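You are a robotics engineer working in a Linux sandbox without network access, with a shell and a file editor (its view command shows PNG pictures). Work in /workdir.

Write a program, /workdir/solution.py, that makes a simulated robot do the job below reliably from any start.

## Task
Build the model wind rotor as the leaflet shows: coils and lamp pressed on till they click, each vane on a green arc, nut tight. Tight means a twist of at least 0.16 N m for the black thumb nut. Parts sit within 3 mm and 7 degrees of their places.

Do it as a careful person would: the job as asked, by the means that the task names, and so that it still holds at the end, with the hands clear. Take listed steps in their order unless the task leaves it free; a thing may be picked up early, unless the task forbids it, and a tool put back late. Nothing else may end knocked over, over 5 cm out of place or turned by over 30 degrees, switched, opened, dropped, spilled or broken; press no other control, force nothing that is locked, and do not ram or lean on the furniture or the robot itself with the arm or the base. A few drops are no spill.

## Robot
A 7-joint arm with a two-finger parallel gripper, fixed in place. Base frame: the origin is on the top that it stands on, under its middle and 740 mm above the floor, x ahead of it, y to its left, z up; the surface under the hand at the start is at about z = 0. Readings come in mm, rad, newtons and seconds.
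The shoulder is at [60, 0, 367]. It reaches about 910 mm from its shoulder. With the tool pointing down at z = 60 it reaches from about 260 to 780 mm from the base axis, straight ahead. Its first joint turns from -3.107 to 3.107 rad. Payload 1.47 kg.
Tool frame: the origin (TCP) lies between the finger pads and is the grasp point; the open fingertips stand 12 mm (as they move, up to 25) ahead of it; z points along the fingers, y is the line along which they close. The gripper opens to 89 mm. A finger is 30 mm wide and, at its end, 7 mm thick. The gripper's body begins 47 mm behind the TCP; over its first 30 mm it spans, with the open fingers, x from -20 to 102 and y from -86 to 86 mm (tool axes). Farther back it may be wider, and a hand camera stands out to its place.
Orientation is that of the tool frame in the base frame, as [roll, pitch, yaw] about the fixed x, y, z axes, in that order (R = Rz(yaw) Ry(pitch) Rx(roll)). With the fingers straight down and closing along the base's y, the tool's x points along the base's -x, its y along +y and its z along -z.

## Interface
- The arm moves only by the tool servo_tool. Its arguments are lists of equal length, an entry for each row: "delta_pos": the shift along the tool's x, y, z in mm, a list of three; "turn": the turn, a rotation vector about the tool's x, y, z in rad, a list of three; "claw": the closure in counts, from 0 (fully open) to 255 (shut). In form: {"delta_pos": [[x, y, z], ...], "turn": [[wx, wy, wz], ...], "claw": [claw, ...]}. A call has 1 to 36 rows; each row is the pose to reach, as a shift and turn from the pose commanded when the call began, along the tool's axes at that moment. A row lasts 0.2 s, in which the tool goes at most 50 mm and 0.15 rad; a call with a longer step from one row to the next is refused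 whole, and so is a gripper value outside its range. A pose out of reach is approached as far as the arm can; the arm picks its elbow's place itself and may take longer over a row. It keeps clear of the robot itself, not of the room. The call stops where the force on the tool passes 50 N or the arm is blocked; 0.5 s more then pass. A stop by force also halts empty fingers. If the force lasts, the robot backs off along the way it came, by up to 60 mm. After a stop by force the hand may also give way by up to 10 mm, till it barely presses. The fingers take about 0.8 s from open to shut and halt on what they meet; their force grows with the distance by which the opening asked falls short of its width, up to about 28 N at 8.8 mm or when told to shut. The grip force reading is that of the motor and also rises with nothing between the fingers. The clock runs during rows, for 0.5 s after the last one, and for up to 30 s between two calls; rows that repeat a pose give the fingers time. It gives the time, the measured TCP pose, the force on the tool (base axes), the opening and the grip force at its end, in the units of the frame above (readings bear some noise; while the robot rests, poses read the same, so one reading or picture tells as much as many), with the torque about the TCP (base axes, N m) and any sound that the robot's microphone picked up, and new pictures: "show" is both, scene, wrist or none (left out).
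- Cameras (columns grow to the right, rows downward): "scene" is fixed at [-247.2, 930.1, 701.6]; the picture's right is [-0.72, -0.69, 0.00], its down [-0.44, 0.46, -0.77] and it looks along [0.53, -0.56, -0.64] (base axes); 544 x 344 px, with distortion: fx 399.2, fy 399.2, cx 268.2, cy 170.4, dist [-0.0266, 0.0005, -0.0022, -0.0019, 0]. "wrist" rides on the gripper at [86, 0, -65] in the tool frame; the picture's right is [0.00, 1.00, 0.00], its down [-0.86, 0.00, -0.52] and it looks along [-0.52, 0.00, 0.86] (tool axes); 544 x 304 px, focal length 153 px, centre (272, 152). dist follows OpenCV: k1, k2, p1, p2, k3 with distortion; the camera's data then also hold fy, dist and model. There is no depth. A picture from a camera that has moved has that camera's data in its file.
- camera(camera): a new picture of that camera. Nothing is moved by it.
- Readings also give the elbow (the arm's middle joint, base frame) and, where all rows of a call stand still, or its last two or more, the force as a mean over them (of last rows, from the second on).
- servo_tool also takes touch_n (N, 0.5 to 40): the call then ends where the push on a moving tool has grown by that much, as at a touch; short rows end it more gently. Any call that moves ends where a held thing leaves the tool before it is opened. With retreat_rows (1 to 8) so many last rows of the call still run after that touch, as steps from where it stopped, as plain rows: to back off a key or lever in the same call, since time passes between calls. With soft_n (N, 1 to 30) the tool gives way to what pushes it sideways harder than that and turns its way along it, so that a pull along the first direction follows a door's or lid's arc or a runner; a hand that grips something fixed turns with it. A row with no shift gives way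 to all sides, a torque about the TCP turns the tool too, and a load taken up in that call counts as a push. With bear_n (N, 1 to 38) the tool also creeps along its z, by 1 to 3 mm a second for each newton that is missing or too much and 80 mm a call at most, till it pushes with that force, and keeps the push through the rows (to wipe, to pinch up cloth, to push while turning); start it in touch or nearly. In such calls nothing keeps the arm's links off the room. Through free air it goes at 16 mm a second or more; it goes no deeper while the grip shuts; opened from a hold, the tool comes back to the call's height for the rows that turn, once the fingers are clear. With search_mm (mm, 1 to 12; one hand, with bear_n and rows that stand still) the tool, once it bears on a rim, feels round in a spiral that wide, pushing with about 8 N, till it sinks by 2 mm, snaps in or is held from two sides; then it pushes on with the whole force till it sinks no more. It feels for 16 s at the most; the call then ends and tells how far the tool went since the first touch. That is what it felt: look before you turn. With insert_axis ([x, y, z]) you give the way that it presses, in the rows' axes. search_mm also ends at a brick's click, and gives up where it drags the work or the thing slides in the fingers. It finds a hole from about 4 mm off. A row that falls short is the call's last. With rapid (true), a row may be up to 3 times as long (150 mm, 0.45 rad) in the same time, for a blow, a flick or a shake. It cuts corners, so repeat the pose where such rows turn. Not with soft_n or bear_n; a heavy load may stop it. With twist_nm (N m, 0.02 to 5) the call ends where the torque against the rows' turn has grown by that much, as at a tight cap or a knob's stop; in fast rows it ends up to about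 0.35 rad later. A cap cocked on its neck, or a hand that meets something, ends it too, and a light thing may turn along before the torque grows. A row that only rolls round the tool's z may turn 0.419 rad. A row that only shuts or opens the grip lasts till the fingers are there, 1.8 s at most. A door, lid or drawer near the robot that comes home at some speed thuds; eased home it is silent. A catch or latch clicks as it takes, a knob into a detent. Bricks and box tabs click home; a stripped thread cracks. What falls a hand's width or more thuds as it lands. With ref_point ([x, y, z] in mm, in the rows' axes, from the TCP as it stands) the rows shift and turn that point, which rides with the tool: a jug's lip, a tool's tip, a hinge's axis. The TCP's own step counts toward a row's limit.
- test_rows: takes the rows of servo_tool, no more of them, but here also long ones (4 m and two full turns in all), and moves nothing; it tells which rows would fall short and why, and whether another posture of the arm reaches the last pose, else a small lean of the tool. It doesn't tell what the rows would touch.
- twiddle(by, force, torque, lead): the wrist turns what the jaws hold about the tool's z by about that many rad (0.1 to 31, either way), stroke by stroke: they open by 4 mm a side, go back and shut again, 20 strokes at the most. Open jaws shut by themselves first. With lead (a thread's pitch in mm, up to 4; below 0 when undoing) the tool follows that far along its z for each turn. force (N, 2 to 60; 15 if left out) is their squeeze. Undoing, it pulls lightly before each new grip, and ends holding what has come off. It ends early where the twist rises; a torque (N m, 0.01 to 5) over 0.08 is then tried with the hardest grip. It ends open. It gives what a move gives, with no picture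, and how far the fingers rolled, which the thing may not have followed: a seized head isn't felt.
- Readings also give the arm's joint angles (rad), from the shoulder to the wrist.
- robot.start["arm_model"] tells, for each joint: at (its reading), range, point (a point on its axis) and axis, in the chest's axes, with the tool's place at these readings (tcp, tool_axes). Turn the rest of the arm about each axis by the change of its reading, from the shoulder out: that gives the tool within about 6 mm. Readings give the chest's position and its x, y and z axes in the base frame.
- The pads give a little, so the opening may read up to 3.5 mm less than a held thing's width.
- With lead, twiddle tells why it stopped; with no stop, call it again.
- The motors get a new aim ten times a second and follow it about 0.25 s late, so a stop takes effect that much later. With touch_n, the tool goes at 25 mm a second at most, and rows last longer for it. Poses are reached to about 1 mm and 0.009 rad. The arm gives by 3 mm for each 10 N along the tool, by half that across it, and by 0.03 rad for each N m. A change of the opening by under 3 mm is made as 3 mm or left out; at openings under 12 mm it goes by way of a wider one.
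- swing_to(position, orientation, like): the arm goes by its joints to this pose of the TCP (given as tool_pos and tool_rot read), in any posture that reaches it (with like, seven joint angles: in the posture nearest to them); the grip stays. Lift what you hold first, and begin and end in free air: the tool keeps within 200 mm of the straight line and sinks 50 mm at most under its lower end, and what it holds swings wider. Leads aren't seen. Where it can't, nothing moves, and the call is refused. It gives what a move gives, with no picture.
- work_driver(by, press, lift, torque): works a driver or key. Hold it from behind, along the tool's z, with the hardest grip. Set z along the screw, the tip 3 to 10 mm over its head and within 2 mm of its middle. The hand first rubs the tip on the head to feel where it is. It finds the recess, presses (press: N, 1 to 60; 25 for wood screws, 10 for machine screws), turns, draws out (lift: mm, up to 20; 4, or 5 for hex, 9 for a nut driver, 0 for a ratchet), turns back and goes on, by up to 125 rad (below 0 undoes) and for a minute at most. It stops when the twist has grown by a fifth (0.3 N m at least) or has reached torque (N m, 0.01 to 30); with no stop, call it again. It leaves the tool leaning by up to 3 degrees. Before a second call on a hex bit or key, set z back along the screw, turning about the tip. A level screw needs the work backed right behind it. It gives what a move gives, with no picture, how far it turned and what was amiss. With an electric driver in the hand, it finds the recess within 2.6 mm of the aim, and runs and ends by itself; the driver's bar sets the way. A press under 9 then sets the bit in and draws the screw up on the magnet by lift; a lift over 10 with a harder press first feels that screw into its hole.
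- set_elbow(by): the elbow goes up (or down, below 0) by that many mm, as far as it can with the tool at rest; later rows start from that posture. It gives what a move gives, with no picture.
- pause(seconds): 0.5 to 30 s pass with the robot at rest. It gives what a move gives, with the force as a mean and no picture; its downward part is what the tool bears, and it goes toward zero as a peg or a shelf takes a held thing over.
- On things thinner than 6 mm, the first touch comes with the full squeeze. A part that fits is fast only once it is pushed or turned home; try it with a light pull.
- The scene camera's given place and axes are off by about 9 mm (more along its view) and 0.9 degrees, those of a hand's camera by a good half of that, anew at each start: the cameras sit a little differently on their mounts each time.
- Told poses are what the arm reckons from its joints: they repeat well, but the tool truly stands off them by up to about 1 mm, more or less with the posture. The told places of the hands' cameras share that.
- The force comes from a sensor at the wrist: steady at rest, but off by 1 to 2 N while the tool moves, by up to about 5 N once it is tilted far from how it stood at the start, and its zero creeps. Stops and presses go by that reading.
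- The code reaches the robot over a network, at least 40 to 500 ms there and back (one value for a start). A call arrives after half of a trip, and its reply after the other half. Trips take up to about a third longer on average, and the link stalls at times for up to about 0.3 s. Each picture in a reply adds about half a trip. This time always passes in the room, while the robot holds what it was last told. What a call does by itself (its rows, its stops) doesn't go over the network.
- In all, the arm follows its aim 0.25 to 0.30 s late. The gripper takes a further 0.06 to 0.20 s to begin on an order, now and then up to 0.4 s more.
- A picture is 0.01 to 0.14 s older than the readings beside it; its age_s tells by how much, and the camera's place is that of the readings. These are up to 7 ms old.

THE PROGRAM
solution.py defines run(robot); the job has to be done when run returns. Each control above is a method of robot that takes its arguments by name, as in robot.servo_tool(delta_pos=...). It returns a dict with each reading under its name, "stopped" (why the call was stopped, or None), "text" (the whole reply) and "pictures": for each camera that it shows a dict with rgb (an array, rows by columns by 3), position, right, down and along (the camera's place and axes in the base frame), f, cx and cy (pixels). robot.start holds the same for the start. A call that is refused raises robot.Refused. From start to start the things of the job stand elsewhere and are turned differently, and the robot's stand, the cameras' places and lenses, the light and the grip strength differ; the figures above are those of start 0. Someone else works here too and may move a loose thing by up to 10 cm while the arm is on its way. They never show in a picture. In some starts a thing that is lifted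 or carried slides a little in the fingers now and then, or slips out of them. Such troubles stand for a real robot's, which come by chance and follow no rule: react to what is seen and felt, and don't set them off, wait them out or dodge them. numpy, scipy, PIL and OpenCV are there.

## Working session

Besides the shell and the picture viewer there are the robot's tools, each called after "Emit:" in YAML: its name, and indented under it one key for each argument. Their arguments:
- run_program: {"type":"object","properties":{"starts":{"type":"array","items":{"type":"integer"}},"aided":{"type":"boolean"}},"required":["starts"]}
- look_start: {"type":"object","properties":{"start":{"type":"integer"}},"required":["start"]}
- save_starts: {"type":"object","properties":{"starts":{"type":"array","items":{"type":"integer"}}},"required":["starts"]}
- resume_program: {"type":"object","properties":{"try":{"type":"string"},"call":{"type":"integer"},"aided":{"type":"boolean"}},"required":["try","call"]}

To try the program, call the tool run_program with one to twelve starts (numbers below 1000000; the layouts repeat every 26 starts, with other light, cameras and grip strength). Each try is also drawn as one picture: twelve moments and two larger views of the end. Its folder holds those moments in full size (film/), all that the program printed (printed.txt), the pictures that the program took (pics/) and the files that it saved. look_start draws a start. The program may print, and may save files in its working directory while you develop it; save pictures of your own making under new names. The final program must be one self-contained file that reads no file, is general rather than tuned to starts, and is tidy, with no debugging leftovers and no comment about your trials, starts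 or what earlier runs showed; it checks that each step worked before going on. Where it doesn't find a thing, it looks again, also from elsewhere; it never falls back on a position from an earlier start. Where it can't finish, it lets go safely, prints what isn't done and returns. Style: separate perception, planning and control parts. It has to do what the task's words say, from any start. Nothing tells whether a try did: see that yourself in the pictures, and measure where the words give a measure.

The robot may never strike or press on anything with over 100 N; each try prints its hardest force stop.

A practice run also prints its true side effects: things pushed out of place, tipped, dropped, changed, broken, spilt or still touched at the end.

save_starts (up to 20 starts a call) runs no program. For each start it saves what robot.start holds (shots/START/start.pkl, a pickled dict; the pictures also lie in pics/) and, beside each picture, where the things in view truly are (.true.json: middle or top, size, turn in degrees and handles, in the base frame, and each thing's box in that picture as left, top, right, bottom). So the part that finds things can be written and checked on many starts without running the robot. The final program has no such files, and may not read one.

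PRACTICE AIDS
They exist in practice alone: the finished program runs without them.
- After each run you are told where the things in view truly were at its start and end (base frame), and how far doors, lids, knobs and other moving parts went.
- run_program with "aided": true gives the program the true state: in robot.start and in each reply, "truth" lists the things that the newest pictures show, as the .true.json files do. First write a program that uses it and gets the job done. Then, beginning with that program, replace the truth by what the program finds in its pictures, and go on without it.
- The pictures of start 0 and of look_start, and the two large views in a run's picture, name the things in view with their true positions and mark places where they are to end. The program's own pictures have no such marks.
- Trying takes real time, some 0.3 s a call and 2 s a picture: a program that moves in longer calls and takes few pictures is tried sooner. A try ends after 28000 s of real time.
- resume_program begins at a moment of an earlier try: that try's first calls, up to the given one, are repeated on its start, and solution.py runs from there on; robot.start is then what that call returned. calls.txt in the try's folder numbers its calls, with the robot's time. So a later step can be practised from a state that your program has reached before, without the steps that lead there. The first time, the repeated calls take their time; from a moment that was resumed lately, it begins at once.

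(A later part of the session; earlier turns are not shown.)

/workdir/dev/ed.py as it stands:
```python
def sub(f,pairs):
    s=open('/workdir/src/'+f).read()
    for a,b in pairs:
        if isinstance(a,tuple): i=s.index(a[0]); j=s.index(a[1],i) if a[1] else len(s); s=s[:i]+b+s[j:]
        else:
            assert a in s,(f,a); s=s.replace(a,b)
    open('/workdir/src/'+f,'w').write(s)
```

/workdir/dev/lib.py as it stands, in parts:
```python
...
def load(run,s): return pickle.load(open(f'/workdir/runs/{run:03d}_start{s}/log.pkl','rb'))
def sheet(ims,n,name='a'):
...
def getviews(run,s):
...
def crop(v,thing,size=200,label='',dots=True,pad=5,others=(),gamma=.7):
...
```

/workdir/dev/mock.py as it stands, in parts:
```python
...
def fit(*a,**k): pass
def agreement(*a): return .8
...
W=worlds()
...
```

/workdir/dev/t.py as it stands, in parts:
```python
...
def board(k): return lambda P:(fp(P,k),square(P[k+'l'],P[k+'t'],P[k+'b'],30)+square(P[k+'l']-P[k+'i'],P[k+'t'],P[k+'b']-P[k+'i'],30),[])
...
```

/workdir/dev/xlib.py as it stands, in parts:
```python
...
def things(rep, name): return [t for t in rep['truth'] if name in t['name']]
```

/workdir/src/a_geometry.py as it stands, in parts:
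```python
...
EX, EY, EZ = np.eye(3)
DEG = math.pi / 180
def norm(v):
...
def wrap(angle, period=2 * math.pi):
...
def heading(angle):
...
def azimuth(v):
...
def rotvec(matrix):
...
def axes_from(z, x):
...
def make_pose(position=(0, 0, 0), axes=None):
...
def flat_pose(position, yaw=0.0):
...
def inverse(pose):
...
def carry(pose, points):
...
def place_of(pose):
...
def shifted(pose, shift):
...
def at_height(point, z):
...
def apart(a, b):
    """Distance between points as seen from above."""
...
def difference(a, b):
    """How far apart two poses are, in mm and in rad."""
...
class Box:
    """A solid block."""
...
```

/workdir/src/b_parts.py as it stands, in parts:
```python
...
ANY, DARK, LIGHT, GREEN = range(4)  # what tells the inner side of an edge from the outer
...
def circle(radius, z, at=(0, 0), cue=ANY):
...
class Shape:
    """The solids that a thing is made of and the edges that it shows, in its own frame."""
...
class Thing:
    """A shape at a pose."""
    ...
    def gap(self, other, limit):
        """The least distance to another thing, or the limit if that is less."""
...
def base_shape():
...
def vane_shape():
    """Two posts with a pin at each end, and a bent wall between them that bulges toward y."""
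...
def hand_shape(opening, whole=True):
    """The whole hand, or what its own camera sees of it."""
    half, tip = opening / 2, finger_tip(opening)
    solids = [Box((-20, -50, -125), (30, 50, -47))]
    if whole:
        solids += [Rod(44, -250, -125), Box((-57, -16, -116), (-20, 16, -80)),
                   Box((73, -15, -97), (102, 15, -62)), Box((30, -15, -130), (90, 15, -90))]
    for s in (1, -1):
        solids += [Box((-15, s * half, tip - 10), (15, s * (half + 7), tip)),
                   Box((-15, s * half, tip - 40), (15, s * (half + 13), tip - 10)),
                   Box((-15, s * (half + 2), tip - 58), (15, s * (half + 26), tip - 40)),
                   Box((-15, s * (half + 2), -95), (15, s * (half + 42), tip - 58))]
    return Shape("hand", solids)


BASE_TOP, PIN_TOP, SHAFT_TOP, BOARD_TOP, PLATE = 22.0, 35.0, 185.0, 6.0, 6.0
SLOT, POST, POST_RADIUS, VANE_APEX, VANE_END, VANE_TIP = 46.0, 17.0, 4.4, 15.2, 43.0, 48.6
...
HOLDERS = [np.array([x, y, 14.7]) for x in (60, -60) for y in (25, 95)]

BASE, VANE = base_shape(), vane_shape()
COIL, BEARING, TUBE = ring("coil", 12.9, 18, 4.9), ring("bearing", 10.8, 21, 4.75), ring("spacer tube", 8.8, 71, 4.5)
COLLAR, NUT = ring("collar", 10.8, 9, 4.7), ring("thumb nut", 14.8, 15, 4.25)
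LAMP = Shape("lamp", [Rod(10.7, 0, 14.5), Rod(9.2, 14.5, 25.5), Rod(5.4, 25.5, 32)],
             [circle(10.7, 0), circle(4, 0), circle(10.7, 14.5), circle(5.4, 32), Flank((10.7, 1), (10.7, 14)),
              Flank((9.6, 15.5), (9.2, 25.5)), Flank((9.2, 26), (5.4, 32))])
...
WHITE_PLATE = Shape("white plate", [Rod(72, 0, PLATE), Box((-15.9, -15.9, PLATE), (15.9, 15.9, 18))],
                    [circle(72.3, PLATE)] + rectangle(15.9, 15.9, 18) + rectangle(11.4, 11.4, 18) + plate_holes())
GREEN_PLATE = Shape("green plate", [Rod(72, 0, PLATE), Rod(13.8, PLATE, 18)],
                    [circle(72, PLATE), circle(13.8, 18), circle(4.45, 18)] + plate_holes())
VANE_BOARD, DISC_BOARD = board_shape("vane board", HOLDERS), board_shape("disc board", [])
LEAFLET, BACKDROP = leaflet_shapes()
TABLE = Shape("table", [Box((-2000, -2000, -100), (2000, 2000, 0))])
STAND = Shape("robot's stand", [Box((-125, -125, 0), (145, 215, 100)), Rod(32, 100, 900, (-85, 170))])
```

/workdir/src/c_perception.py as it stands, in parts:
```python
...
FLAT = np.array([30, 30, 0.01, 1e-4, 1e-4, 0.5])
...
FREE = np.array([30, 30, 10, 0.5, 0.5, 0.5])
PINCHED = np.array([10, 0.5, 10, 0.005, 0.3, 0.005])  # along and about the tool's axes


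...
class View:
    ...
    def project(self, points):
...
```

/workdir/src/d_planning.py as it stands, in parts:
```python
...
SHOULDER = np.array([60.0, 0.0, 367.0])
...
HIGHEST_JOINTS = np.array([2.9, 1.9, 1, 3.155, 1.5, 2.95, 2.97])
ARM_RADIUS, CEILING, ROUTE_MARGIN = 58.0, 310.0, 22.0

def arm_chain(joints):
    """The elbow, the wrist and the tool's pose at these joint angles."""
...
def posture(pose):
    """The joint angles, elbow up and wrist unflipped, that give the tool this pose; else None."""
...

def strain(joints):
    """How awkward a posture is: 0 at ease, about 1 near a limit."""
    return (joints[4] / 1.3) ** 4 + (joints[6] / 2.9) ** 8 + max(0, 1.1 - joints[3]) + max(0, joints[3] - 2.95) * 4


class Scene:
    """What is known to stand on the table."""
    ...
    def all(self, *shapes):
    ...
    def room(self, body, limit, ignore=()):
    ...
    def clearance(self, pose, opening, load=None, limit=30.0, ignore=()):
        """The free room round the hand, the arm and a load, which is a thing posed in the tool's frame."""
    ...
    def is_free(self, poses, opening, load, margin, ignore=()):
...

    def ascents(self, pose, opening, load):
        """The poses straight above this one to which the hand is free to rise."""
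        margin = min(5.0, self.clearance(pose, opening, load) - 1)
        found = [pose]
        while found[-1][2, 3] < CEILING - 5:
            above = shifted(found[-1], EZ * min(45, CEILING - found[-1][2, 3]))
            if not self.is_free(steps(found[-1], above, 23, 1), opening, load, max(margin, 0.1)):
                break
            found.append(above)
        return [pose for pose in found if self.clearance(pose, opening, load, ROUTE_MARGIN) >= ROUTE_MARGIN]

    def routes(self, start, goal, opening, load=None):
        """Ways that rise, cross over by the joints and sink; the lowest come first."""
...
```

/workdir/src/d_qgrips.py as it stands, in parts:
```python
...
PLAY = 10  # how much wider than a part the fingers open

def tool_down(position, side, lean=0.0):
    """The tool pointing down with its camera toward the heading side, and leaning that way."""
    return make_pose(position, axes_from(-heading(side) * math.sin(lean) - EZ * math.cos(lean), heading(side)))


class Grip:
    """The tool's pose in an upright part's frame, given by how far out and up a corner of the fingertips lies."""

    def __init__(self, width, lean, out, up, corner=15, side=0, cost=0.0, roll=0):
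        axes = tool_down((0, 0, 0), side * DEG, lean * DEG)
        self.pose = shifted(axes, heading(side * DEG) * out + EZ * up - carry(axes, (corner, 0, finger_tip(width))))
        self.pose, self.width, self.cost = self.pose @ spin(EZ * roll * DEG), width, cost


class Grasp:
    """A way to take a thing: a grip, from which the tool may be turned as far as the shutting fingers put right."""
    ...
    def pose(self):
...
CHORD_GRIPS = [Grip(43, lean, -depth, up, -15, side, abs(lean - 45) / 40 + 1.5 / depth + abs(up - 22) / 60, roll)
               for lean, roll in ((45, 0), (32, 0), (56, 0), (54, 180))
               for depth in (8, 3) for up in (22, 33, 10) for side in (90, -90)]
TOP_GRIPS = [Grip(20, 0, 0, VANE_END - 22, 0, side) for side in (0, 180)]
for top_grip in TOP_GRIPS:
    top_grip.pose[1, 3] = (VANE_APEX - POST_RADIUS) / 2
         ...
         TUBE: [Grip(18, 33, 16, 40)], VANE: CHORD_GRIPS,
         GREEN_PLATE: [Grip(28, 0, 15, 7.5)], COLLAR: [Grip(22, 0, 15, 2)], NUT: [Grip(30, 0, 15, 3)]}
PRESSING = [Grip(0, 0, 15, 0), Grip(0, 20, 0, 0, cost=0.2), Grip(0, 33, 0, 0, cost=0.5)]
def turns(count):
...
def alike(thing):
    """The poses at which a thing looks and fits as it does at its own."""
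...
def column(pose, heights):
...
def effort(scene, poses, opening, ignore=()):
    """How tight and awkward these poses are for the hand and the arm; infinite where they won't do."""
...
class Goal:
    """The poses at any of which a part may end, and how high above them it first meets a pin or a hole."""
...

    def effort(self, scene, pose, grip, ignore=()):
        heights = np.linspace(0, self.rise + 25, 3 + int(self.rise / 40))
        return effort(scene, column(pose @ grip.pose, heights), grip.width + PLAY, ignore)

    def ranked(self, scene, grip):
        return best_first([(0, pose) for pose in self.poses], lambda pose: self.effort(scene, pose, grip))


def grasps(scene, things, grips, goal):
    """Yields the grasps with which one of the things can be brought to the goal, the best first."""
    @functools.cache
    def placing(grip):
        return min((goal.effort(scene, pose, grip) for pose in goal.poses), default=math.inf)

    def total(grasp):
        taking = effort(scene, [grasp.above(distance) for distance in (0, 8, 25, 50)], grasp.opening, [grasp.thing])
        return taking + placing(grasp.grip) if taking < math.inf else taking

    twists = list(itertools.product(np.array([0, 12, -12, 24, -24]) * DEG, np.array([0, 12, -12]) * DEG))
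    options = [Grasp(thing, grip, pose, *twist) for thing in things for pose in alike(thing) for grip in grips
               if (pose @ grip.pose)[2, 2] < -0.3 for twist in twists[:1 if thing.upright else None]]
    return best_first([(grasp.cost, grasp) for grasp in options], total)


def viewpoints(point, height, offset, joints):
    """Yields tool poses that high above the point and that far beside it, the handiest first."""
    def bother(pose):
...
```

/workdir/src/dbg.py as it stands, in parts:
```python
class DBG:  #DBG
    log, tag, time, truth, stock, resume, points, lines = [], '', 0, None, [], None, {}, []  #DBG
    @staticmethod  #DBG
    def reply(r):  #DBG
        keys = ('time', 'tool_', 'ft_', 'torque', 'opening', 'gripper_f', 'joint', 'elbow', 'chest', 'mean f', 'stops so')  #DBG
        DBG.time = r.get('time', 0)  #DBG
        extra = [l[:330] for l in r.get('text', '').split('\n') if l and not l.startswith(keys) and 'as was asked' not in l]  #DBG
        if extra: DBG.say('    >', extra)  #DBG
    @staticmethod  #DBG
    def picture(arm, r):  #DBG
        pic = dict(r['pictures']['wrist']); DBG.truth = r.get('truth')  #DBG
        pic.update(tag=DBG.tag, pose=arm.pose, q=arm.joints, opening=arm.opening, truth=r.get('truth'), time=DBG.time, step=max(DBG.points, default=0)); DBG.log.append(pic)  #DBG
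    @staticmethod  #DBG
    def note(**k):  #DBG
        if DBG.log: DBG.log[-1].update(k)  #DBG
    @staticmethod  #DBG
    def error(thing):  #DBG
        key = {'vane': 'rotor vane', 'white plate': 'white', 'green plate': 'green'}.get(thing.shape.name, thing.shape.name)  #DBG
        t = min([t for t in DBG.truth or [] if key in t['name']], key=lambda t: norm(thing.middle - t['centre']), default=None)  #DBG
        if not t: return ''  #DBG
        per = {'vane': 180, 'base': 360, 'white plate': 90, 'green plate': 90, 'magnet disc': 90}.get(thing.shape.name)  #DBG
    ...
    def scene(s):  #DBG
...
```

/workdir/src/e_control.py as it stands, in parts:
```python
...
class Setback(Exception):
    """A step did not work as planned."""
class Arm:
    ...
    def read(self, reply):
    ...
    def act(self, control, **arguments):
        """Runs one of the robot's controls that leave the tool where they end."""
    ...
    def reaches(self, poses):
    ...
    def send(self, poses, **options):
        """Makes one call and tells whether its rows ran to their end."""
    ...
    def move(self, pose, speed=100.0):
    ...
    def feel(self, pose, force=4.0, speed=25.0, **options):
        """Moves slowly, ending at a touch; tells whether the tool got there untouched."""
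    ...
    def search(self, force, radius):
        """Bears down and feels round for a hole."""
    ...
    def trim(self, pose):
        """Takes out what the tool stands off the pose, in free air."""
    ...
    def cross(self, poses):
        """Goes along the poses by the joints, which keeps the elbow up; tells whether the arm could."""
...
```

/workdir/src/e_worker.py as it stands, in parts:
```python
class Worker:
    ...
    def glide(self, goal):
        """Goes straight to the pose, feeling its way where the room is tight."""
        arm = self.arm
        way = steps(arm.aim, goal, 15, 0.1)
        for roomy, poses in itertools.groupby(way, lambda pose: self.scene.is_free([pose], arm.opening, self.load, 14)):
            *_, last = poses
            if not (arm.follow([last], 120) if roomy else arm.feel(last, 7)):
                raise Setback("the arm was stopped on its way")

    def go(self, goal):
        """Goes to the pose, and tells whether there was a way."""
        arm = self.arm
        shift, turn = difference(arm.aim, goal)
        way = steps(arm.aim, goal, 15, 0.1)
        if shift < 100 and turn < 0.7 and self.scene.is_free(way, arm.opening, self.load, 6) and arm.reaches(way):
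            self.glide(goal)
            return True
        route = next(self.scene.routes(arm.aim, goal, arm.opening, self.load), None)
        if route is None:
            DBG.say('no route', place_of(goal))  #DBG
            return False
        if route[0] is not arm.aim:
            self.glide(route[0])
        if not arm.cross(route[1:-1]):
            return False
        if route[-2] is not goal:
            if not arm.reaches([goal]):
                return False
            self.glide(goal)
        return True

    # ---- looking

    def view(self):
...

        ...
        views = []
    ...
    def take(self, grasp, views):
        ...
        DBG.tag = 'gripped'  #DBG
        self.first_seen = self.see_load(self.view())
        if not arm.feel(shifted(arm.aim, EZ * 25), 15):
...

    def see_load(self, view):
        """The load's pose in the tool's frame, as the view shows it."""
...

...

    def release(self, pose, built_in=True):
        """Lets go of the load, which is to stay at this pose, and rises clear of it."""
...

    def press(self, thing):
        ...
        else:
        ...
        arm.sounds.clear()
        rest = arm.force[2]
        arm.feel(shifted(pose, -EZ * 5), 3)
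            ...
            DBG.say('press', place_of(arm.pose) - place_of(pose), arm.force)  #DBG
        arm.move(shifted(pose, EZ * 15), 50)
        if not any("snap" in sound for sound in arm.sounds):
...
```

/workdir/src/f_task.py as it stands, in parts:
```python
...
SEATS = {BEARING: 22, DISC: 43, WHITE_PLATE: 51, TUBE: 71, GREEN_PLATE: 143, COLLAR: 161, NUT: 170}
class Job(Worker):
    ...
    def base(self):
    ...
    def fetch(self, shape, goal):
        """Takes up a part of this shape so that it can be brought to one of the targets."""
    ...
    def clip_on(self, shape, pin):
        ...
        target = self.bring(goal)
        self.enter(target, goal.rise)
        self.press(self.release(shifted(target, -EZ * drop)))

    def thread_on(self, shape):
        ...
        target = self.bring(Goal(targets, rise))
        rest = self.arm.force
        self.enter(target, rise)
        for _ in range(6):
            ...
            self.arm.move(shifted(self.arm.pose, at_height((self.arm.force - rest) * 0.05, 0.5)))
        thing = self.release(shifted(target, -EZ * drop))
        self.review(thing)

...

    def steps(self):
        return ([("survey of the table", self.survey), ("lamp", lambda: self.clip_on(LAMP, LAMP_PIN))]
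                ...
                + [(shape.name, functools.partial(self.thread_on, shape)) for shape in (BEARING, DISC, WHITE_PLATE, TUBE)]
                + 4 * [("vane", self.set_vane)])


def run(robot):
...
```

```bash
cd /workdir && tail -n 12 runs/013_start29/say.txt | cut -c1-400; echo; tail -n +3 runs/013_start34/say.txt | cut -c1-300; echo; tail -n +3 runs/013_start27/say.txt | cut -c1-300
```

```text
178.4 #27 press [ 0.7 -0.1 -1.4] [-1.6 -1.9 5.3]
179.2 #27 press [ 0.7 -0.3 -1.5] [-1.8 -0.3 8. ]
180.0 #27 press [ 0.9 -0.3 -2.3] [-2.6 -0.6 11.3]
180.8 #27 > ['heard: snap']
180.8 #27 press [ 0.8 -1. -2.5] [-3.4 -2.9 13.3]
182.0 #27 ===== 3 coil
195.2 #29 inspect coil -> coil 0.8 [ 0.3 -0.7 -0. ] ERR[-0.3 0.4 -0. ] tilt 0
199.6 #30 pre 0.7 ERR[-0.3 0.4 -0. ] tilt 0 [1.1 0.4 0. 2.3 0.2 0.8 0.2] cost 0.0 0.0
204.5 #30 gripped 25.9 [ 0.4 -0.2 -0.2] [ 0.1 -0.2 -0.1]
204.5 #31 load 0.61 [-5.8 0.1 6.1] [ 0. -6.5 -0. ] model ERR[-0.5 0.6 -0.1] tilt 0
220.1 #32 load 0.79 [-3.3 0.2 2.9] [-0. -1.6 0. ] model ERR[0.4 0.3 0.5] tilt 0
224.0 #32 sink -1.0 True [ 0.2 0.1 -1.1] [-0.2 -0.8 -0.6]

56.9 #14 calibrated [ 0.6 6.4 -11.7] [ 0.1 0.2 -0.5] [0.8 0.8 0.8 0.8]
64.3 #17 base [ 260.9 -327. 0. ] 54.66 0.81 ERR[-0.1 -0. 0.5] yaw 0.7 tilt 0
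64.3 #17 ===== 1 lamp
72.2 #19 inspect lamp -> lamp 0.74 [ 1.3 1.9 -3. ] ERR[ 0.1 0.3 -1.2] tilt 94
79.8 #20 pre 0.52 ERR[ 0.3 0.3 -0.6] tilt 94 [-0.9 0.8 0. 1.8 0.9 1.2 -2.6] cost 0.87 0.87
86.0 #20 gripped 20.4 [ 0.2 0. -0. ] [-0.2 -0.1 0.8]
86.0 #21 load 0.63 [ 0.3 -0. -0.4] [-0. -3.5 0. ] model ERR[ 0.4 0.1 -0.6] tilt 94
95.2 #22 load 0.58 [ 0.7 -0. -0.1] [ 0. 2.4 -0. ] model ERR[-0.2 -0.1 0.1] tilt 1
99.0 #22 sink -1.0 True [-0.9 -0.2 -0.6] [-1.1 0.1 0.7]
108.7 #22 press [ 0.6 -0.7 -0.7] [-0.4 0.1 4.5]
109.5 #22 press [ 0.7 -0.8 -0.9] [-0.5 0.4 6.7]
110.3 #22 press [ 1.1 -1.5 -1.3] [-0.8 0.4 8.4]
111.1 #22 press [ 1.5 -1.9 -1.5] [-0.3 0.1 9.9]
111.9 #22 press [ 2.2 -2.2 -1.5] [-1. 1.3 14.9]
112.7 #22 press [ 2.3 -2.2 -1.6] [-2.1 2.2 17.5]
113.5 #22 press [ 2.5 -2.1 -1.8] [-3.7 3.6 22.5]
114.3 #22 press [ 2.5 -2.1 -1.8] [-4.6 4.4 25.4]
115.2 #22 press [ 2.5 -2.2 -1.8] [-5.5 5.3 27.9]
116.0 #22 press [ 2.5 -2.2 -1.8] [-7. 6.7 33. ]
116.8 #22 press [ 2.5 -2.2 -1.8] [-7.6 7.5 35.5]
117.6 #22 press [ 2.6 -2.2 -1.9] [-9.2 8.9 40.7]

66.2 #14 calibrated [1.9 2.2 9.4] [ 0.1 -0.1 0.1] [0.8 0.8 0.8 0.7]
79.4 #17 base [309.6 13.1 -0. ] 60.24 0.81 ERR[0.6 0.1 0.5] yaw 0.2 tilt 0
79.4 #17 ===== 1 lamp
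88.0 #19 inspect lamp -> lamp 0.6 [-0.3 -0.1 -1.2] ERR[-1.2 0.4 -0. ] tilt 94
96.6 #20 pre 0.69 ERR[-1.2 0.3 -0.1] tilt 94 [ 0.3 0.6 0. 2.1 0.4 1.1 -2.8] cost 2.04 1.2
108.7 #20 gripped 26.0 [-0. -0.2 0.1] [-1.4 -0.1 6.1]
```

```bash
cd /workdir && cat > dev/sh.py <<'E'
# sh.py size run:start:idx[:dots] ... : crops round the held/noted thing
exec(open('/workdir/dev/lib.py').read())
NM={v.name:v for v in list(globals().values()) if isinstance(v,Shape)}
@functools.cache
def opened(run,s):
    cam,V=getviews(run,s); L=load(run,s); P=pickle.load(open(f'/workdir/runs/{run:03d}_start{s}/points.pkl','rb')); vars(cam).update(P[max(P)]['camera']); return cam,V,L,P
if __name__=='__main__':
    ims=[]; size=int(sys.argv[1])
    for a in sys.argv[2:]:
        a=a.split(':'); run,s,i=map(int,a[:3]); cam,V,L,P=opened(run,s); v,l=V[i],L[i]
        if 'shape' in l and a[3:]!=['w']:
            t=Thing(NM[l['shape']],v.tool@l['load'] if 'load' in l else l['thing']); ims.append(crop(v,t,size,':'.join(a)+l['tag'],a[3:]!=['0'],pad=30))
        else: ims.append(cv2.resize((255*(v.rgb[:,120:424]/255)**.7).astype('u1'),(size,size),interpolation=cv2.INTER_CUBIC))
    sheet(ims,min(len(ims),1280//size))
E
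python3 dev/sh.py 320 13:2:69 13:2:70 13:2:71 13:2:71:0 13:2:27 13:2:53 13:2:65 13:27:20; tail -12 runs/013_start29/calls.txt | cut -c1-200
```

```text
154 222.0 s servo_tool
155 222.8 s servo_tool
156 224.0 s servo_tool
157 225.0 s servo_tool
158 226.6 s servo_tool
159 227.8 s servo_tool
160 229.2 s servo_tool
161 231.2 s servo_tool
162 232.6 s swing_to
163 232.6 s test_rows
164 233.6 s servo_tool
165 238.6 s servo_tool
```

View /workdir/v/a.png

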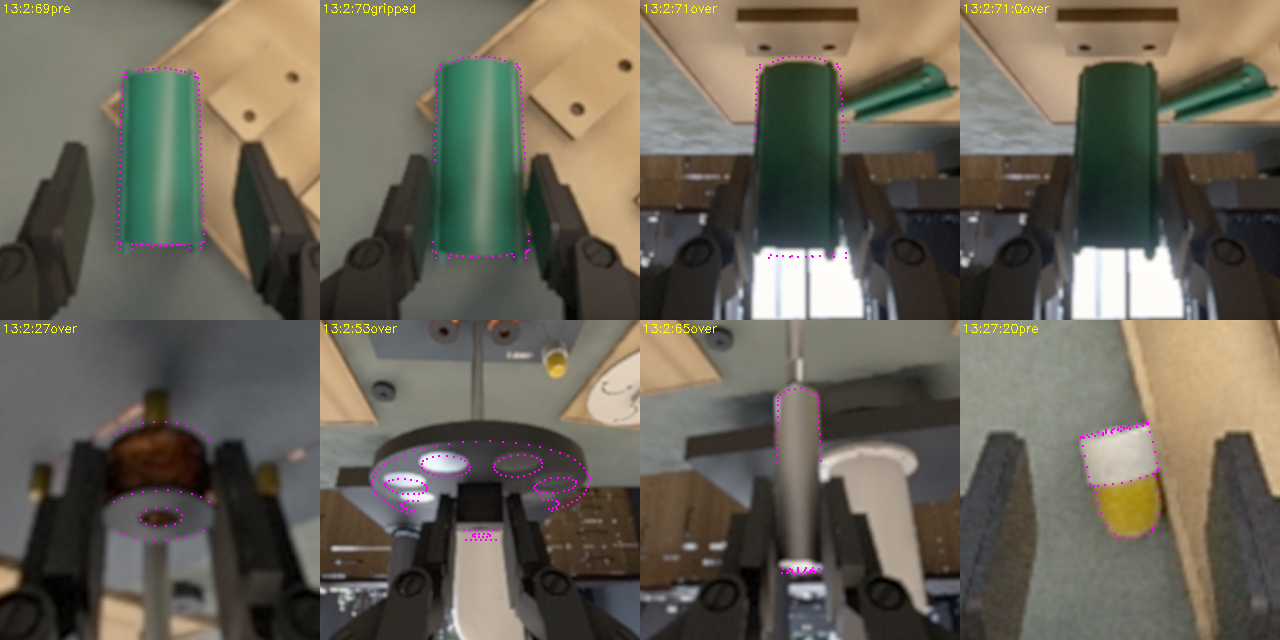

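```bash
cd /workdir && sed -i 's/pad=30/pad=int(os.environ.get("PAD",30))/; s/^exec(/import os\nexec(/' dev/sh.py && PAD=8 python3 dev/sh.py 320 13:2:26:0 13:29:31 13:29:32:0 13:2:46 13:2:47 13:2:64 13:34:22 13:2:21; python3 - <<'E'
import cv2,glob
f=sorted(glob.glob('/workdir/runs/013_start29/film/*'));print(f[-3:])
E
```

```text
['/workdir/runs/013_start29/film/09_188s.png', '/workdir/runs/013_start29/film/10_211s.png', '/workdir/runs/013_start29/film/11_239s.png']
```

View /workdir/v/a.png

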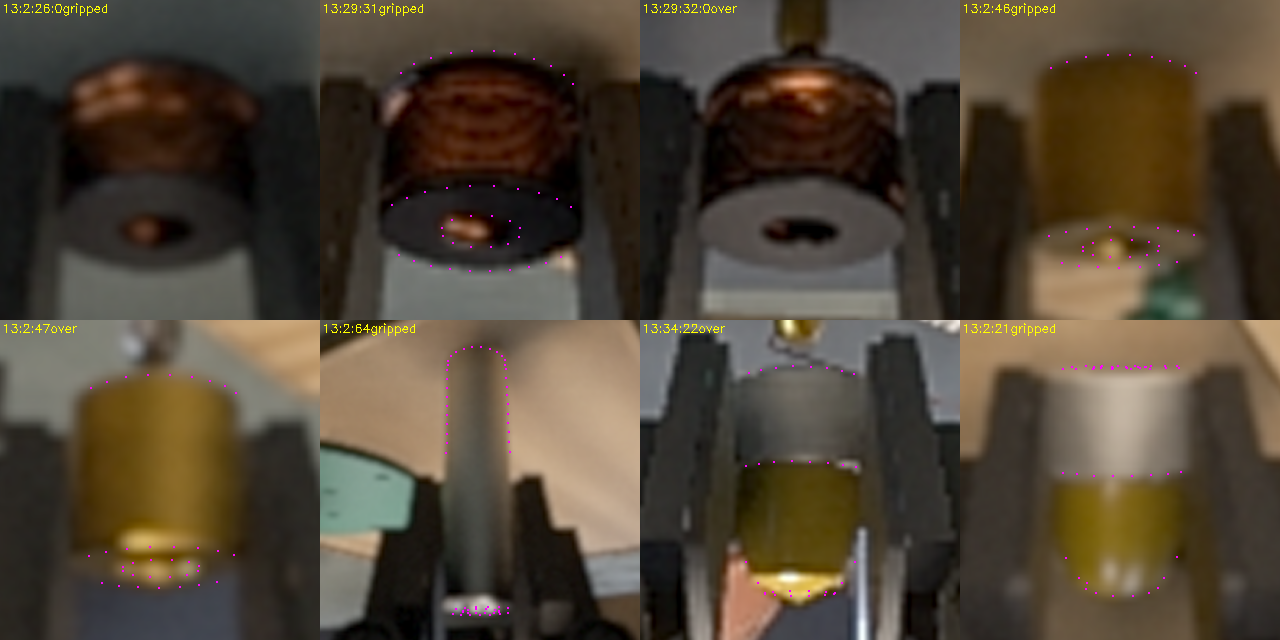

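```bash
cd /workdir && python3 - <<'E'
import cv2
im=cv2.imread('runs/013_start29/film.png'); print(im.shape); h=im.shape[0]
cv2.imwrite('v/a.png',im[int(h*.58):])
E
ls runs/013_start29/film; grep -n "#32" -A3 /tmp/mock3.txt | head
```

```text
(1000, 1280, 3)
00_0s.png
01_17s.png
02_51s.png
03_68s.png
04_85s.png
05_95s.png
06_114s.png
07_128s.png
08_154s.png
09_188s.png
10_211s.png
11_239s.png
35:167.6 #32 load 0.8 [0. 0. 0.] [ 0. -0. -0.] model 
36:170.0 #32 sink -1.0 True [ 0. 0. -1.] [0. 0. 0.]
37:173.8 #32 > ['heard: snap']
38:175.2 #32 > ['heard: snap']
39:177.4 #32 > ['heard: snap']
40:180.6 #32 > ['heard: snap']
41:186.8 #32 > ['heard: snap']
42:188.2 #32 > ['heard: snap']
43:189.4 #32 > ['heard: snap']
44:189.4 #32 ===== 4 coil
```

View /workdir/v/a.png

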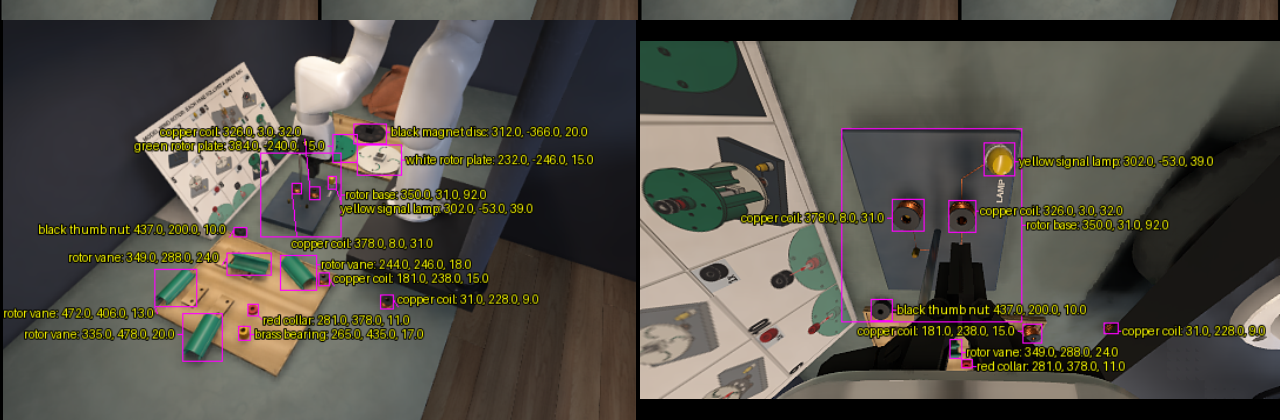

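```bash
cd /workdir && python3 - <<'E'
exec(open('dev/ed.py').read())
sub('b_parts.py',[("Box((-57, -16, -116), (-20, 16, -80)),","Box((-58, -19, -117), (-20, 19, -78)), Box((-38, -45, -125), (38, 45, -77)),")])
sub('e_worker.py',[("DBG.say('no route', place_of(goal))","DBG.say('no route', place_of(goal), DBG.why(self.scene, arm.aim, goal, arm.opening, self.load))"),
('''                raise Setback("the arm was stopped on its way")''','''                DBG.say('STOPPED', roomy, place_of(arm.pose), arm.pose[:3, 0], arm.pose[:3, 2], place_of(goal), arm.force, DBG.nearest(self.scene, arm.pose, arm.opening, self.load))  #DBG
                raise Setback("the arm was stopped on its way")''')])
sub('dbg.py',[('''    @staticmethod  #DBG
    def say(''','''    @staticmethod  #DBG
    def nearest(sc, pose, op, load=None, ign=()):  #DBG
        if posture(pose) is None: return 'ik'  #DBG
        bodies = [Thing(hand_shape(round(op)), pose)] + ([Thing(load.shape, pose @ load.pose)] if load else [])  #DBG
        g = min((h.gap(t, 30), h.shape.name[:1] + '-' + t.shape.name[:6]) for t in sc.things if t not in ign for h in bodies); c = sc.clearance(pose, op, load, 30, ign)  #DBG
        return 'ok' if c >= 30 else 'arm %.0f' % c if c < g[0] - .1 and g[0] > 0 else '%s %.1f' % (g[1], g[0])  #DBG
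    @staticmethod  #DBG
    def why(sc, a, b, op, load):  #DBG
        return [([int(p[2, 3]) for p in sc.ascents(x, op, load)] or [DBG.nearest(sc, p, op, load) for p in column(x, (0, 23, 45, 90))], posture(x)) for x in (a, b)]  #DBG
    @staticmethod  #DBG
    def say(''')])
E
OMP_NUM_THREADS=1 python3 dev/mock.py 12 6 17 5 0 16 2>&1 | tail -30; for s in 12 6 17 5 0 16; do echo == $s; grep "no route" /tmp/mock$s.txt | awk '!a[$2]++' | head -3 | sed 's/array//g'| cut -c1-330; done
```

```text
12 cpu 5 sim 60 calls 32 pics 22 noroute 6 Not done: lamp there is no way to the lamp's place | 
6 cpu 13 sim 370 calls 201 pics 59 noroute 3 Not done: white plate there is no way to the white plate's place | 
17 cpu 14 sim 375 calls 201 pics 59 noroute 3 Not done: white plate there is no way to the white plate's place | 
0 cpu 22 sim 567 calls 306 pics 88 noroute 4 Not done: vane the vane wasn't found or can't be taken | 
5 cpu 30 sim 611 calls 349 pics 99 noroute 33 Not done: vane the vane wasn't found or can't be taken | 
16 cpu 22 sim 657 calls 363 pics 96 noroute 6 Not done: vane the vane can't be taken from its holder | 
== 12
59.6 #21 no route [318.5 43.1 66.6] [([110, 155, 200], ([ 0.71, 0.74, 0. , 2.38, -0.73, -0.69, -0.31])), ([111, 156, 201, 246, 291, 310], ([0.05, 0.53, 0. , 2.28, 0.16, 1.11, 0.08]))]
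== 6
370.2 #58 no route [417.6 -28.4 227.7] [(["w-robot' -28.1", "w-robot' -28.1", "w-robot' -24.0", "w-robot' 21.0"], ([-0.82, 0.25, 0. , 2.69, -0.11, 0.77, -0.04])), ([272, 310], ([-0.06, 0.23, 0. , 2.05, -0.03, 1.44, -0.04]))]
== 17
374.6 #58 no route [390.2 85. 227.7] [(["w-robot' -2.3", "w-robot' -1.6", "w-robot' -1.8", "w-robot' 21.0"], ([-1.02, 0.3 , 0. , 2.62, 0.29, 0.79, 0.12])), ([272, 310], ([ 0.25, 0.18, 0. , 2.12, -0. , 1.42, -0.01]))]
== 5
421.6 #64 no route [314.9 45. 260.6] [([145, 190, 235, 280, 310], ([-0.8 , 0.8 , 0. , 1.55, -0.01, 1.37, -0.01])), ([305], ([ 0.2 , -0.13, 0. , 2.38, -0.03, 1.47, -0.05]))]
590.2 #90 no route [397.8 351. 83.1] [([89, 134, 179, 224, 269, 310], ([ 0.82, 0.36, 0. , 2.38, 0. , 0.4 , -0. ])), (['arm 10', 'arm 10', 'arm 10', 'arm 10'], ([ 0.66, 0.79, 0. , 1.64, 0.34, 1.22, -2.63]))]
595.2 #92 no route [397.8 351. 83.1] [([89, 134, 179, 224, 269, 310], ([0.91, 0.46, 0. , 2.2 , 0. , 0.48, 1.66])), (['arm 10', 'arm 10', 'arm 10', 'arm 10'], ([ 0.66, 0.79, 0. , 1.64, 0.34, 1.22, -2.63]))]
== 0
244.6 #41 no route [293.6 228.2 72.4] [([62, 107, 152, 197, 242, 287, 310], ([ 1.53, 1.14, 0. , 1.11, -0.71, 0.99, -1.19])), (['c-base 6.0', 'h-base 17.3', 'h-base 17.3', 'h-base 17.3'], ([ 0.35, 0.55, 0. , 2.94, -0.6 , -0.83, 2.78]))]
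446.2 #64 no route [338.9 279.3 260.6] [([145, 190, 235, 280, 310], ([-0.35, 0.55, 0. , 2. , -0.05, 1.17, -0.05])), ([305], ([0.79, 0.3 , 0. , 1.85, 0. , 1.57, 0. ]))]
== 16
101.0 #26 no route [228.7 27.9 72.4] [([56, 101, 146, 191, 236], ([ 1.75, 0.43, 0. , 2.42, -0.06, 0.86, -0.03])), (['c-base 6.0', 'h-base 7.0', 'h-base 7.0', 'h-base 7.0'], ([-0.23, 0.09, 0. , 2.95, 0.86, 0.64, 0.14]))]
451.8 #64 no route [274.5 60.1 260.6] [([139, 184, 229, 274, 310], ([-0.77, 0.83, 0. , 1.51, 0.01, 1.38, 0.01])), ([305], ([ 0.27, -0.25, 0. , 2.5 , 0. , 1.47, 0.01]))]
```

```bash
cd /workdir && cat > dev/t8.py <<'E'
exec(open('/workdir/dev/lib.py').read())
cal=pickle.load(open('/workdir/dev/cal.pkl','rb')); ims=[]
for run,s in ((11,6),(12,43)):
    cam,V=getviews(run,s); cam.error=cal[s].copy()
    for v in [V[6],V[8],V[10]]:
        im=cv2.resize((255*(v.rgb/255)**.55).astype('u1'),None,fx=.78,fy=.78)
        for p in v.project(STAND.points[abs(STAND.points[:,2]-100)<1]): 
            if abs(p).max()<2000: cv2.circle(im,tuple((p*.78).astype(int)),1,(255,0,255),-1)
        ims.append(im)
sheet(ims,3)
E
python3 dev/t8.py
```

```text
(no output)
```

View /workdir/v/a.png

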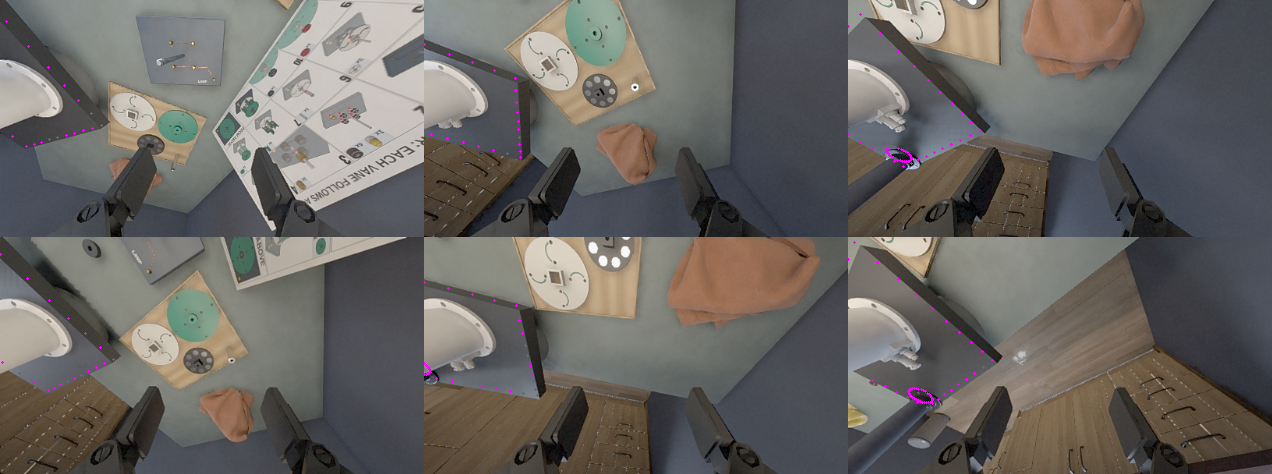

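```bash
cd /workdir
python3 - <<'E'
exec(open('dev/ed.py').read())
sub('b_parts.py',[("[Box((-125, -125, 0), (145, 215, 100)), Rod","[Box((-125, -125, 58), (145, 215, 100)), Box((-125, -70, 0), (90, 160, 58)),\n                                Rod")])
sub('c_perception.py',[("PINCHED = np.array([10, 0.5, 10, 0.005, 0.3, 0.005])  # along and about the tool's axes\n","")])
sub('d_planning.py',[("58.0, 310.0, 22.0","50.0, 310.0, 20.0\nSIDESTEPS = [np.zeros(3)] + [heading(k * math.pi / 4) * length for length in (35, 70) for k in range(8)]"),
(("    def ascents(",None),'''    def exits(self, pose, opening, load=None):
        """Ways into free room as (corner, end): straight up or, failing that, first aside."""
        margin = np.clip(self.clearance(pose, opening, load) - 1, 0.1, 5)
        for aside in SIDESTEPS:
            ends = [shifted(pose, aside)]
            if not self.is_free(steps(pose, ends[0], 18, 1), opening, load, margin):
                continue
            while ends[-1][2, 3] < CEILING - 5:
                above = shifted(ends[-1], EZ * min(45, CEILING - ends[-1][2, 3]))
                if not self.is_free(steps(ends[-1], above, 23, 1), opening, load, margin):
                    break
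                ends.append(above)
            found = [(ends[0], end) for end in ends if self.is_free([end], opening, load, ROUTE_MARGIN)]
            if found:
                return found
        return []

    def route(self, start, goal, opening, load=None):
        """The lowest free way as (way out, legs by the joints, way in), or None."""
        def leg(first, last):
            joints = np.linspace(first, last, 2 + int(norm((last - first) * [1.5, 1.5, 1, 1, 1, 1, 0.6]) / 0.11))
            return [arm_chain(angles)[2] for angles in joints[1:]]

        pairs = sorted(itertools.product(self.exits(start, opening, load), self.exits(goal, opening, load)),
                       key=lambda pair: sum(end[2, 3] ** 2 for _, end in pair))
        for radius in None, 380, 300, 460:
            for way_out, way_in in pairs:
                postures = [posture(way_out[1]), posture(way_in[1])]
                if radius:
                    swing, *_, roll = np.mean(postures, 0)
                    postures.insert(1, posture(tool_down(at_height(SHOULDER + heading(swing) * radius, CEILING), swing)))
                    postures[1][6] = roll
                legs = [leg(*ends) for ends in zip(postures, postures[1:])]
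                legs[-1][-1] = way_in[1]
                if self.is_free(sum(legs, []), opening, load, ROUTE_MARGIN):
                    return way_out, legs, way_in
        return None
'''),("def strain(",'''def tool_down(position, side, lean=0.0):
    """The tool pointing down with its camera toward the heading side, and leaning that way."""
    return make_pose(position, axes_from(-heading(side) * math.sin(lean) - EZ * math.cos(lean), heading(side)))


def strain(''')])
sub('dbg.py',[("[int(p[2, 3]) for p in sc.ascents(x, op, load)]","[int(p[2, 3]) for _, p in sc.exits(x, op, load)]")])
sub('d_qgrips.py',[(("def tool_down","class Grip"),""),
(("TOP_GRIPS =","for top_grip"),'''TOP_GRIPS = [Grip(20, lean, -9 * math.tan(lean * DEG), VANE_END - 18, 0, side, abs(abs(lean) - 12) / 60)
             for lean in (12, -12, 0, 20, -20) for side in (0, 180)]
'''),
("GREEN_PLATE: [Grip(28, 0, 15, 7.5)], COLLAR: [Grip(22, 0, 15, 2)], NUT","GREEN_PLATE: [Grip(28, 0, 15, 8), Grip(28, 10, 15, 7.5, cost=0.3)],\n         COLLAR: [Grip(22, 0, 15, 2), Grip(22, 10, 13, 1.5, cost=0.3)], NUT"),
(("    def effort(self","    twists ="),'''    def ranked(self, scene, grip):
        """Yields (effort, pose) for the poses that can be reached with the grip, the best first."""
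        heights = np.linspace(0, self.rise + 10, 3 + int(self.rise / 30))
        options = [(effort(scene, column(pose @ grip.pose, heights), grip.width + PLAY), pose) for pose in self.poses]
        for cost, pose in sorted(options, key=lambda option: option[0]):
            if cost < math.inf and scene.exits(shifted(pose @ grip.pose, EZ * heights[-1]), grip.width + PLAY):
                yield cost, pose


def grasps(scene, things, grips, goal):
    """Yields the grasps with which one of the things can be brought to the goal, the best first."""
    @functools.cache
    def placing(grip):
        return next(goal.ranked(scene, grip), [math.inf])[0]

    def total(grasp):
        taking = effort(scene, [grasp.above(distance) for distance in (0, 8, 25, 50)], grasp.opening, [grasp.thing])
        if taking == math.inf or not scene.is_free([grasp.pose], grasp.grip.width, None, 0.3, [grasp.thing]):
            return math.inf
        return taking + placing(grasp.grip)

''')])
sub('e_worker.py',[("route = next(self.scene.routes(arm.aim, goal, arm.opening, self.load), None)","route = self.scene.route(arm.aim, goal, arm.opening, self.load)"),
(("        if route[0] is not","    # ---- looking"),'''        way_out, legs, (corner, _) = route
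        for pose in way_out:
            self.glide(pose)
        if not all(arm.cross(leg) for leg in legs) or not arm.reaches([corner, goal]):
            return False
        self.glide(corner)
        self.glide(goal)
        return True

'''),
('''        way = steps(arm.aim, goal, 15, 0.1)
        for roomy''','''        way = steps(arm.aim, goal, 15, 0.1) if max(np.divide(difference(arm.aim, goal), (1, 0.01))) > 1 else []
        for roomy'''),
("self.first_seen = self.see_load(self.view())","self.check_load(self.view(), False)  #DBG"),
(("    def see_load","    def release"),'''    def check_load(self, view, adopt=True):
        """Corrects the load's pose if the view shows that it has slid in the fingers."""
        shape, scores, poses = self.load.shape, [], []
        pose = view.tool @ self.load.pose
        DBG.note(load=self.load.pose, shape=shape.name); e = DBG.error(Thing(shape, pose))  #DBG
        big = shape.size > 45
        for give in [0.2, 0.3, 0.3, 0.002, 0.005, 0.002], [5 if big or shape is LAMP else 0.6, 0.5, 10, 0.003, 0.1, 0.2 if big else 0.002]:
            held = Thing(shape, pose)
            fit([held], [view], give, (1.5,) if not poses else (6, 4, 3, 2, 1.5), frame=axes_from(pose[:3, 2], np.cross(view.tool[:3, 1], pose[:3, 2])))
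            scores.append(agreement(held, view)), poses.append(held.pose)
            off = inverse(pose) @ held.pose; DBG.say('load', scores[-1], carry(off, shape.middle) - shape.middle, rotvec(off) / DEG, DBG.error(held) if poses[1:] else e)  #DBG
        if adopt and (big or scores[1] > scores[0] + 0.15):
            self.load.pose = inverse(view.tool) @ poses[1]

    def bring(self, goal):
        """Carries the load to just above where it meets the goal, and returns the pose at which it is to end."""
        for _, target in itertools.islice(goal.ranked(self.scene, self.grip), 6):
            end = target @ inverse(self.load.pose)
            if self.go(shifted(end, EZ * (goal.rise + 10))) and self.arm.reaches(column(end, (goal.rise / 2, 0))):
                DBG.tag = 'over'  #DBG
                view = self.view()
                self.check_load(view)
                DBG.note(target=target)  #DBG
                if self.load.shape is VANE:
                    holes = Thing(VANE_HOLES, target)
                    fit([holes], [view], FLAT * [1, 1, 1, 1, 1, 0.02], (4, 3, 2, 1.5), [Thing(VANE, view.tool @ self.load.pose)])
                    DBG.say('holes', agreement(holes, view), place_of(inverse(target) @ holes.pose))  #DBG
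                self.hover(target, goal.rise + 4)
                return target
        raise Setback(f"there is no way to the {self.load.shape.name}'s place")

    def hover(self, target, height):
        self.arm.trim(shifted(target, EZ * height) @ inverse(self.load.pose))

    def height_over(self, target):
        return (self.arm.pose @ self.load.pose)[2, 3] - target[2, 3]

    def sink(self, target, height, force):
        """Lowers the load to that high above the target, and tells whether it got there untouched."""
        arm = self.arm
        free = arm.feel(shifted(arm.aim, EZ * (height - self.height_over(target))), force)
        DBG.say('sink', height, free, place_of(arm.pose @ self.load.pose) - place_of(target), arm.force)  #DBG
        return free

    def enter(self, target, height, slack):
        """Lowers the load to within the slack of that height, and feels for the way wherever it is held up."""
        for _ in range(3):
            self.sink(target, height - 1, 3)
            if self.height_over(target) < height + slack:
                return
            self.arm.search(6, 4)
            DBG.say('search', place_of(self.arm.pose @ self.load.pose) - place_of(target), self.arm.force)  #DBG
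            if self.height_over(target) < height + slack:
                return
        raise Setback(f"the {self.load.shape.name} didn't go on")

'''),
(("        rest = arm.force[2]","        arm.move(shifted(pose, EZ * 15)"),'''        arm.trim(shifted(pose, EZ * 4))
        rest = arm.force
        arm.feel(shifted(pose, -EZ * 5), 3)
        while not arm.sounds and arm.force[2] - rest[2] < 42 and arm.pose[2, 3] > pose[2, 3] - 6:
            sideways = 0.7 * (place_of(pose) - place_of(arm.pose)) + 0.1 * (arm.force - rest)
            if not arm.send([shifted(arm.aim, at_height(sideways, -1.5))]):
                break
        DBG.say('press', place_of(arm.pose) - place_of(pose), arm.force - rest, pose[2, 2])  #DBG
''')])
sub('b_parts.py',[("BASE, VANE = base_shape(), vane_shape()\n",'''BASE, VANE = base_shape(), vane_shape()
VANE_HOLES = Shape("holes", [Box((-25, -8, -VANE_TIP), (25, 8, -VANE_END))], [circle(3.3, -VANE_END, s * POST * EX, DARK) for s in (1, -1)])
''')])
sub('f_task.py',[("self.enter(target, goal.rise)","self.enter(target, 0, 3.5)"),
(("        rest = self.arm.force","        thing = self.release"),'''        ledge = {WHITE_PLATE: 20, GREEN_PLATE: 6}.get(shape)
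        if ledge:
            self.enter(target, ledge + 5, 2)
            if shape is WHITE_PLATE:
                self.hover(target, ledge + 3)
            DBG.tag = 'ledge'; self.check_load(self.view(), False)  #DBG
        self.enter(target, 0 if drop else -1, 4)
'''),
("self.enter(target, rise)","self.enter(target, -1, 3.5)"),
("    def steps(self):",'''    def screw_on(self):
        seat = flat_pose(at_height(place_of(self.base.pose), SEATS[NUT]))
        goal = Goal([seat @ turn for turn in turns(24)], SHAFT_TOP - SEATS[NUT])
        self.fetch(NUT, goal)
        target = self.bring(goal)
        self.sink(target, 0, 3)
        for k in range(8):
            DBG.tag = 'nut'; self.view()
            DBG.say('nut', DBG.error(Thing(NUT, seat)), self.height_over(target), self.arm.force, self.arm.torque * 100, self.arm.opening, self.arm.joints[6])
            self.arm.act("twiddle", by=2 * math.pi, force=15, torque=0.2, lead=1.25)

    def steps(self):'''),
('''+ 4 * [("vane", self.set_vane)])''','''+ 4 * [("vane", self.set_vane)]
                + [(shape.name, functools.partial(self.thread_on, shape)) for shape in (GREEN_PLATE, COLLAR)]
                + [("thumb nut", self.screw_on)])''')])
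E
./build.sh; OMP_NUM_THREADS=1 python3 dev/mock.py 2>&1 | tail -30;  for s in 0 1 2 3 5 6 8 11 12 16 17; do echo -n "$s:$(grep ===== /tmp/mock$s.txt | tail -1 | cut -d' ' -f4) "; done
```

```text
1610 solution.py
1 cpu 2 sim 55 calls 28 pics 28 noroute 0 Not done: lamp the lamp wasn't found or can't be taken | 
0 cpu 26 sim 561 calls 303 pics 89 noroute 1 Not done: vane the vane wasn't found or can't be taken | 
2 cpu 42 sim 824 calls 483 pics 138 noroute 0 
3 cpu 27 sim 677 calls 385 pics 111 noroute 0 Not done: vane the vane wasn't found or can't be taken | 
5 cpu 30 sim 681 calls 390 pics 111 noroute 0 Not done: vane the vane wasn't found or can't be taken | 
6 cpu 29 sim 651 calls 370 pics 111 noroute 1 Not done: vane the vane wasn't found or can't be taken | 
11 cpu 2 sim 56 calls 29 pics 28 noroute 0 Not done: lamp the lamp wasn't found or can't be taken | 
8 cpu 29 sim 781 calls 458 pics 138 noroute 0 
12 cpu 35 sim 648 calls 366 pics 106 noroute 0 Not done: vane the vane wasn't found or can't be taken | 
16 cpu 30 sim 724 calls 405 pics 111 noroute 0 Not done: vane the vane wasn't found or can't be taken | 
17 cpu 32 sim 663 calls 374 pics 111 noroute 0 Not done: vane the vane wasn't found or can't be taken | 
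0:11 1:1 2:17 3:13 5:13 6:13 8:17 11:1 12:13 16:13 17:13 
```

```bash
cd /workdir && cat > dev/p2.py <<'E'
__name__='x'; exec(open('/workdir/dev/mock.py').read())
from collections import Counter
for s in (3,5,6,12,16,17):
    sc=Scene(); sc.things=[t for t in W[s] if t.shape not in(COIL,LAMP,BEARING,TUBE,VANE)]; board=sc.all(VANE_BOARD)[0]; sc.things.append(Thing(BACKDROP,sc.all(LEAFLET)[0].pose))
    H=[board.pose @ make_pose(holder + EZ * VANE_END) @ turn for holder in HOLDERS for turn in turns(2)]
    for t in W[s]:
        if t.shape is VANE and next(grasps(sc,[t],CHORD_GRIPS,Goal(H,5.6)),None) is None:
            G=[Grasp(t,g,p) for p in alike(t) for g in CHORD_GRIPS if (p@g.pose)[2,2]<-.3]
            print(s,carry(inverse(board.pose),t.middle),t.pose[2,:3],'r',int(apart(t.middle,SHOULDER)),int(abs(wrap(azimuth(t.pose[:3,2])-azimuth(t.middle-SHOULDER),math.pi)/DEG)),'room %.1f'%sc.room(t,5),dict(Counter(DBG.nearest(sc,g.pose,53).split('.')[0] for g in G).most_common(6)))
E
OMP_NUM_THREADS=1 python3 dev/p2.py
```

```text
3 [-60.89 158.36  12.12] [ 0.21  0.98 -0.  ] r 579 44 room -0.9 {'ik': 31, 'h-table -1': 8, 'h-table -6': 7, 'h-backdr -8': 1, 'h-backdr -7': 1}
5 [-13.47  -8.65  14.81] [0.18 0.98 0.02] r 409 48 room -3.0 {'ik': 23, 'h-vane b -3': 9, 'h-vane b -4': 7, 'h-vane b -2': 6, 'h-collar -3': 3}
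6 [ 49.24 167.39  12.98] [ 0.18  0.98 -0.01] r 660 51 room -0.0 {'ik': 24, 'h-backdr -33': 15, 'h-backdr -32': 4, 'h-backdr -24': 2, 'h-backdr -28': 2, 'h-backdr -31': 1}
12 [262.22 -70.13   9.53] [0.03 1.   0.02] r 251 35 room -1.3 {'ik': 22, 'h-base -9': 4, 'h-table -4': 4, 'h-base -3': 3, 'h-base -10': 2, 'h-base -4': 2}
16 [135.75 -15.07  12.9 ] [-0.2   0.98  0.03] r 282 45 room -1.1 {'ik': 18, "h-robot' -20": 10, "h-robot' -19": 8, "h-robot' -18": 3, 'h-table -1': 3, 'h-table -6': 2}
17 [ 68.72 -37.07  14.99] [ 0.09  1.   -0.01] r 393 35 room -2.6 {'ik': 18, 'h-vane b -2': 12, 'h-vane b -1': 9, 'h-vane b -0': 6, 'h-vane b -3': 3}
```

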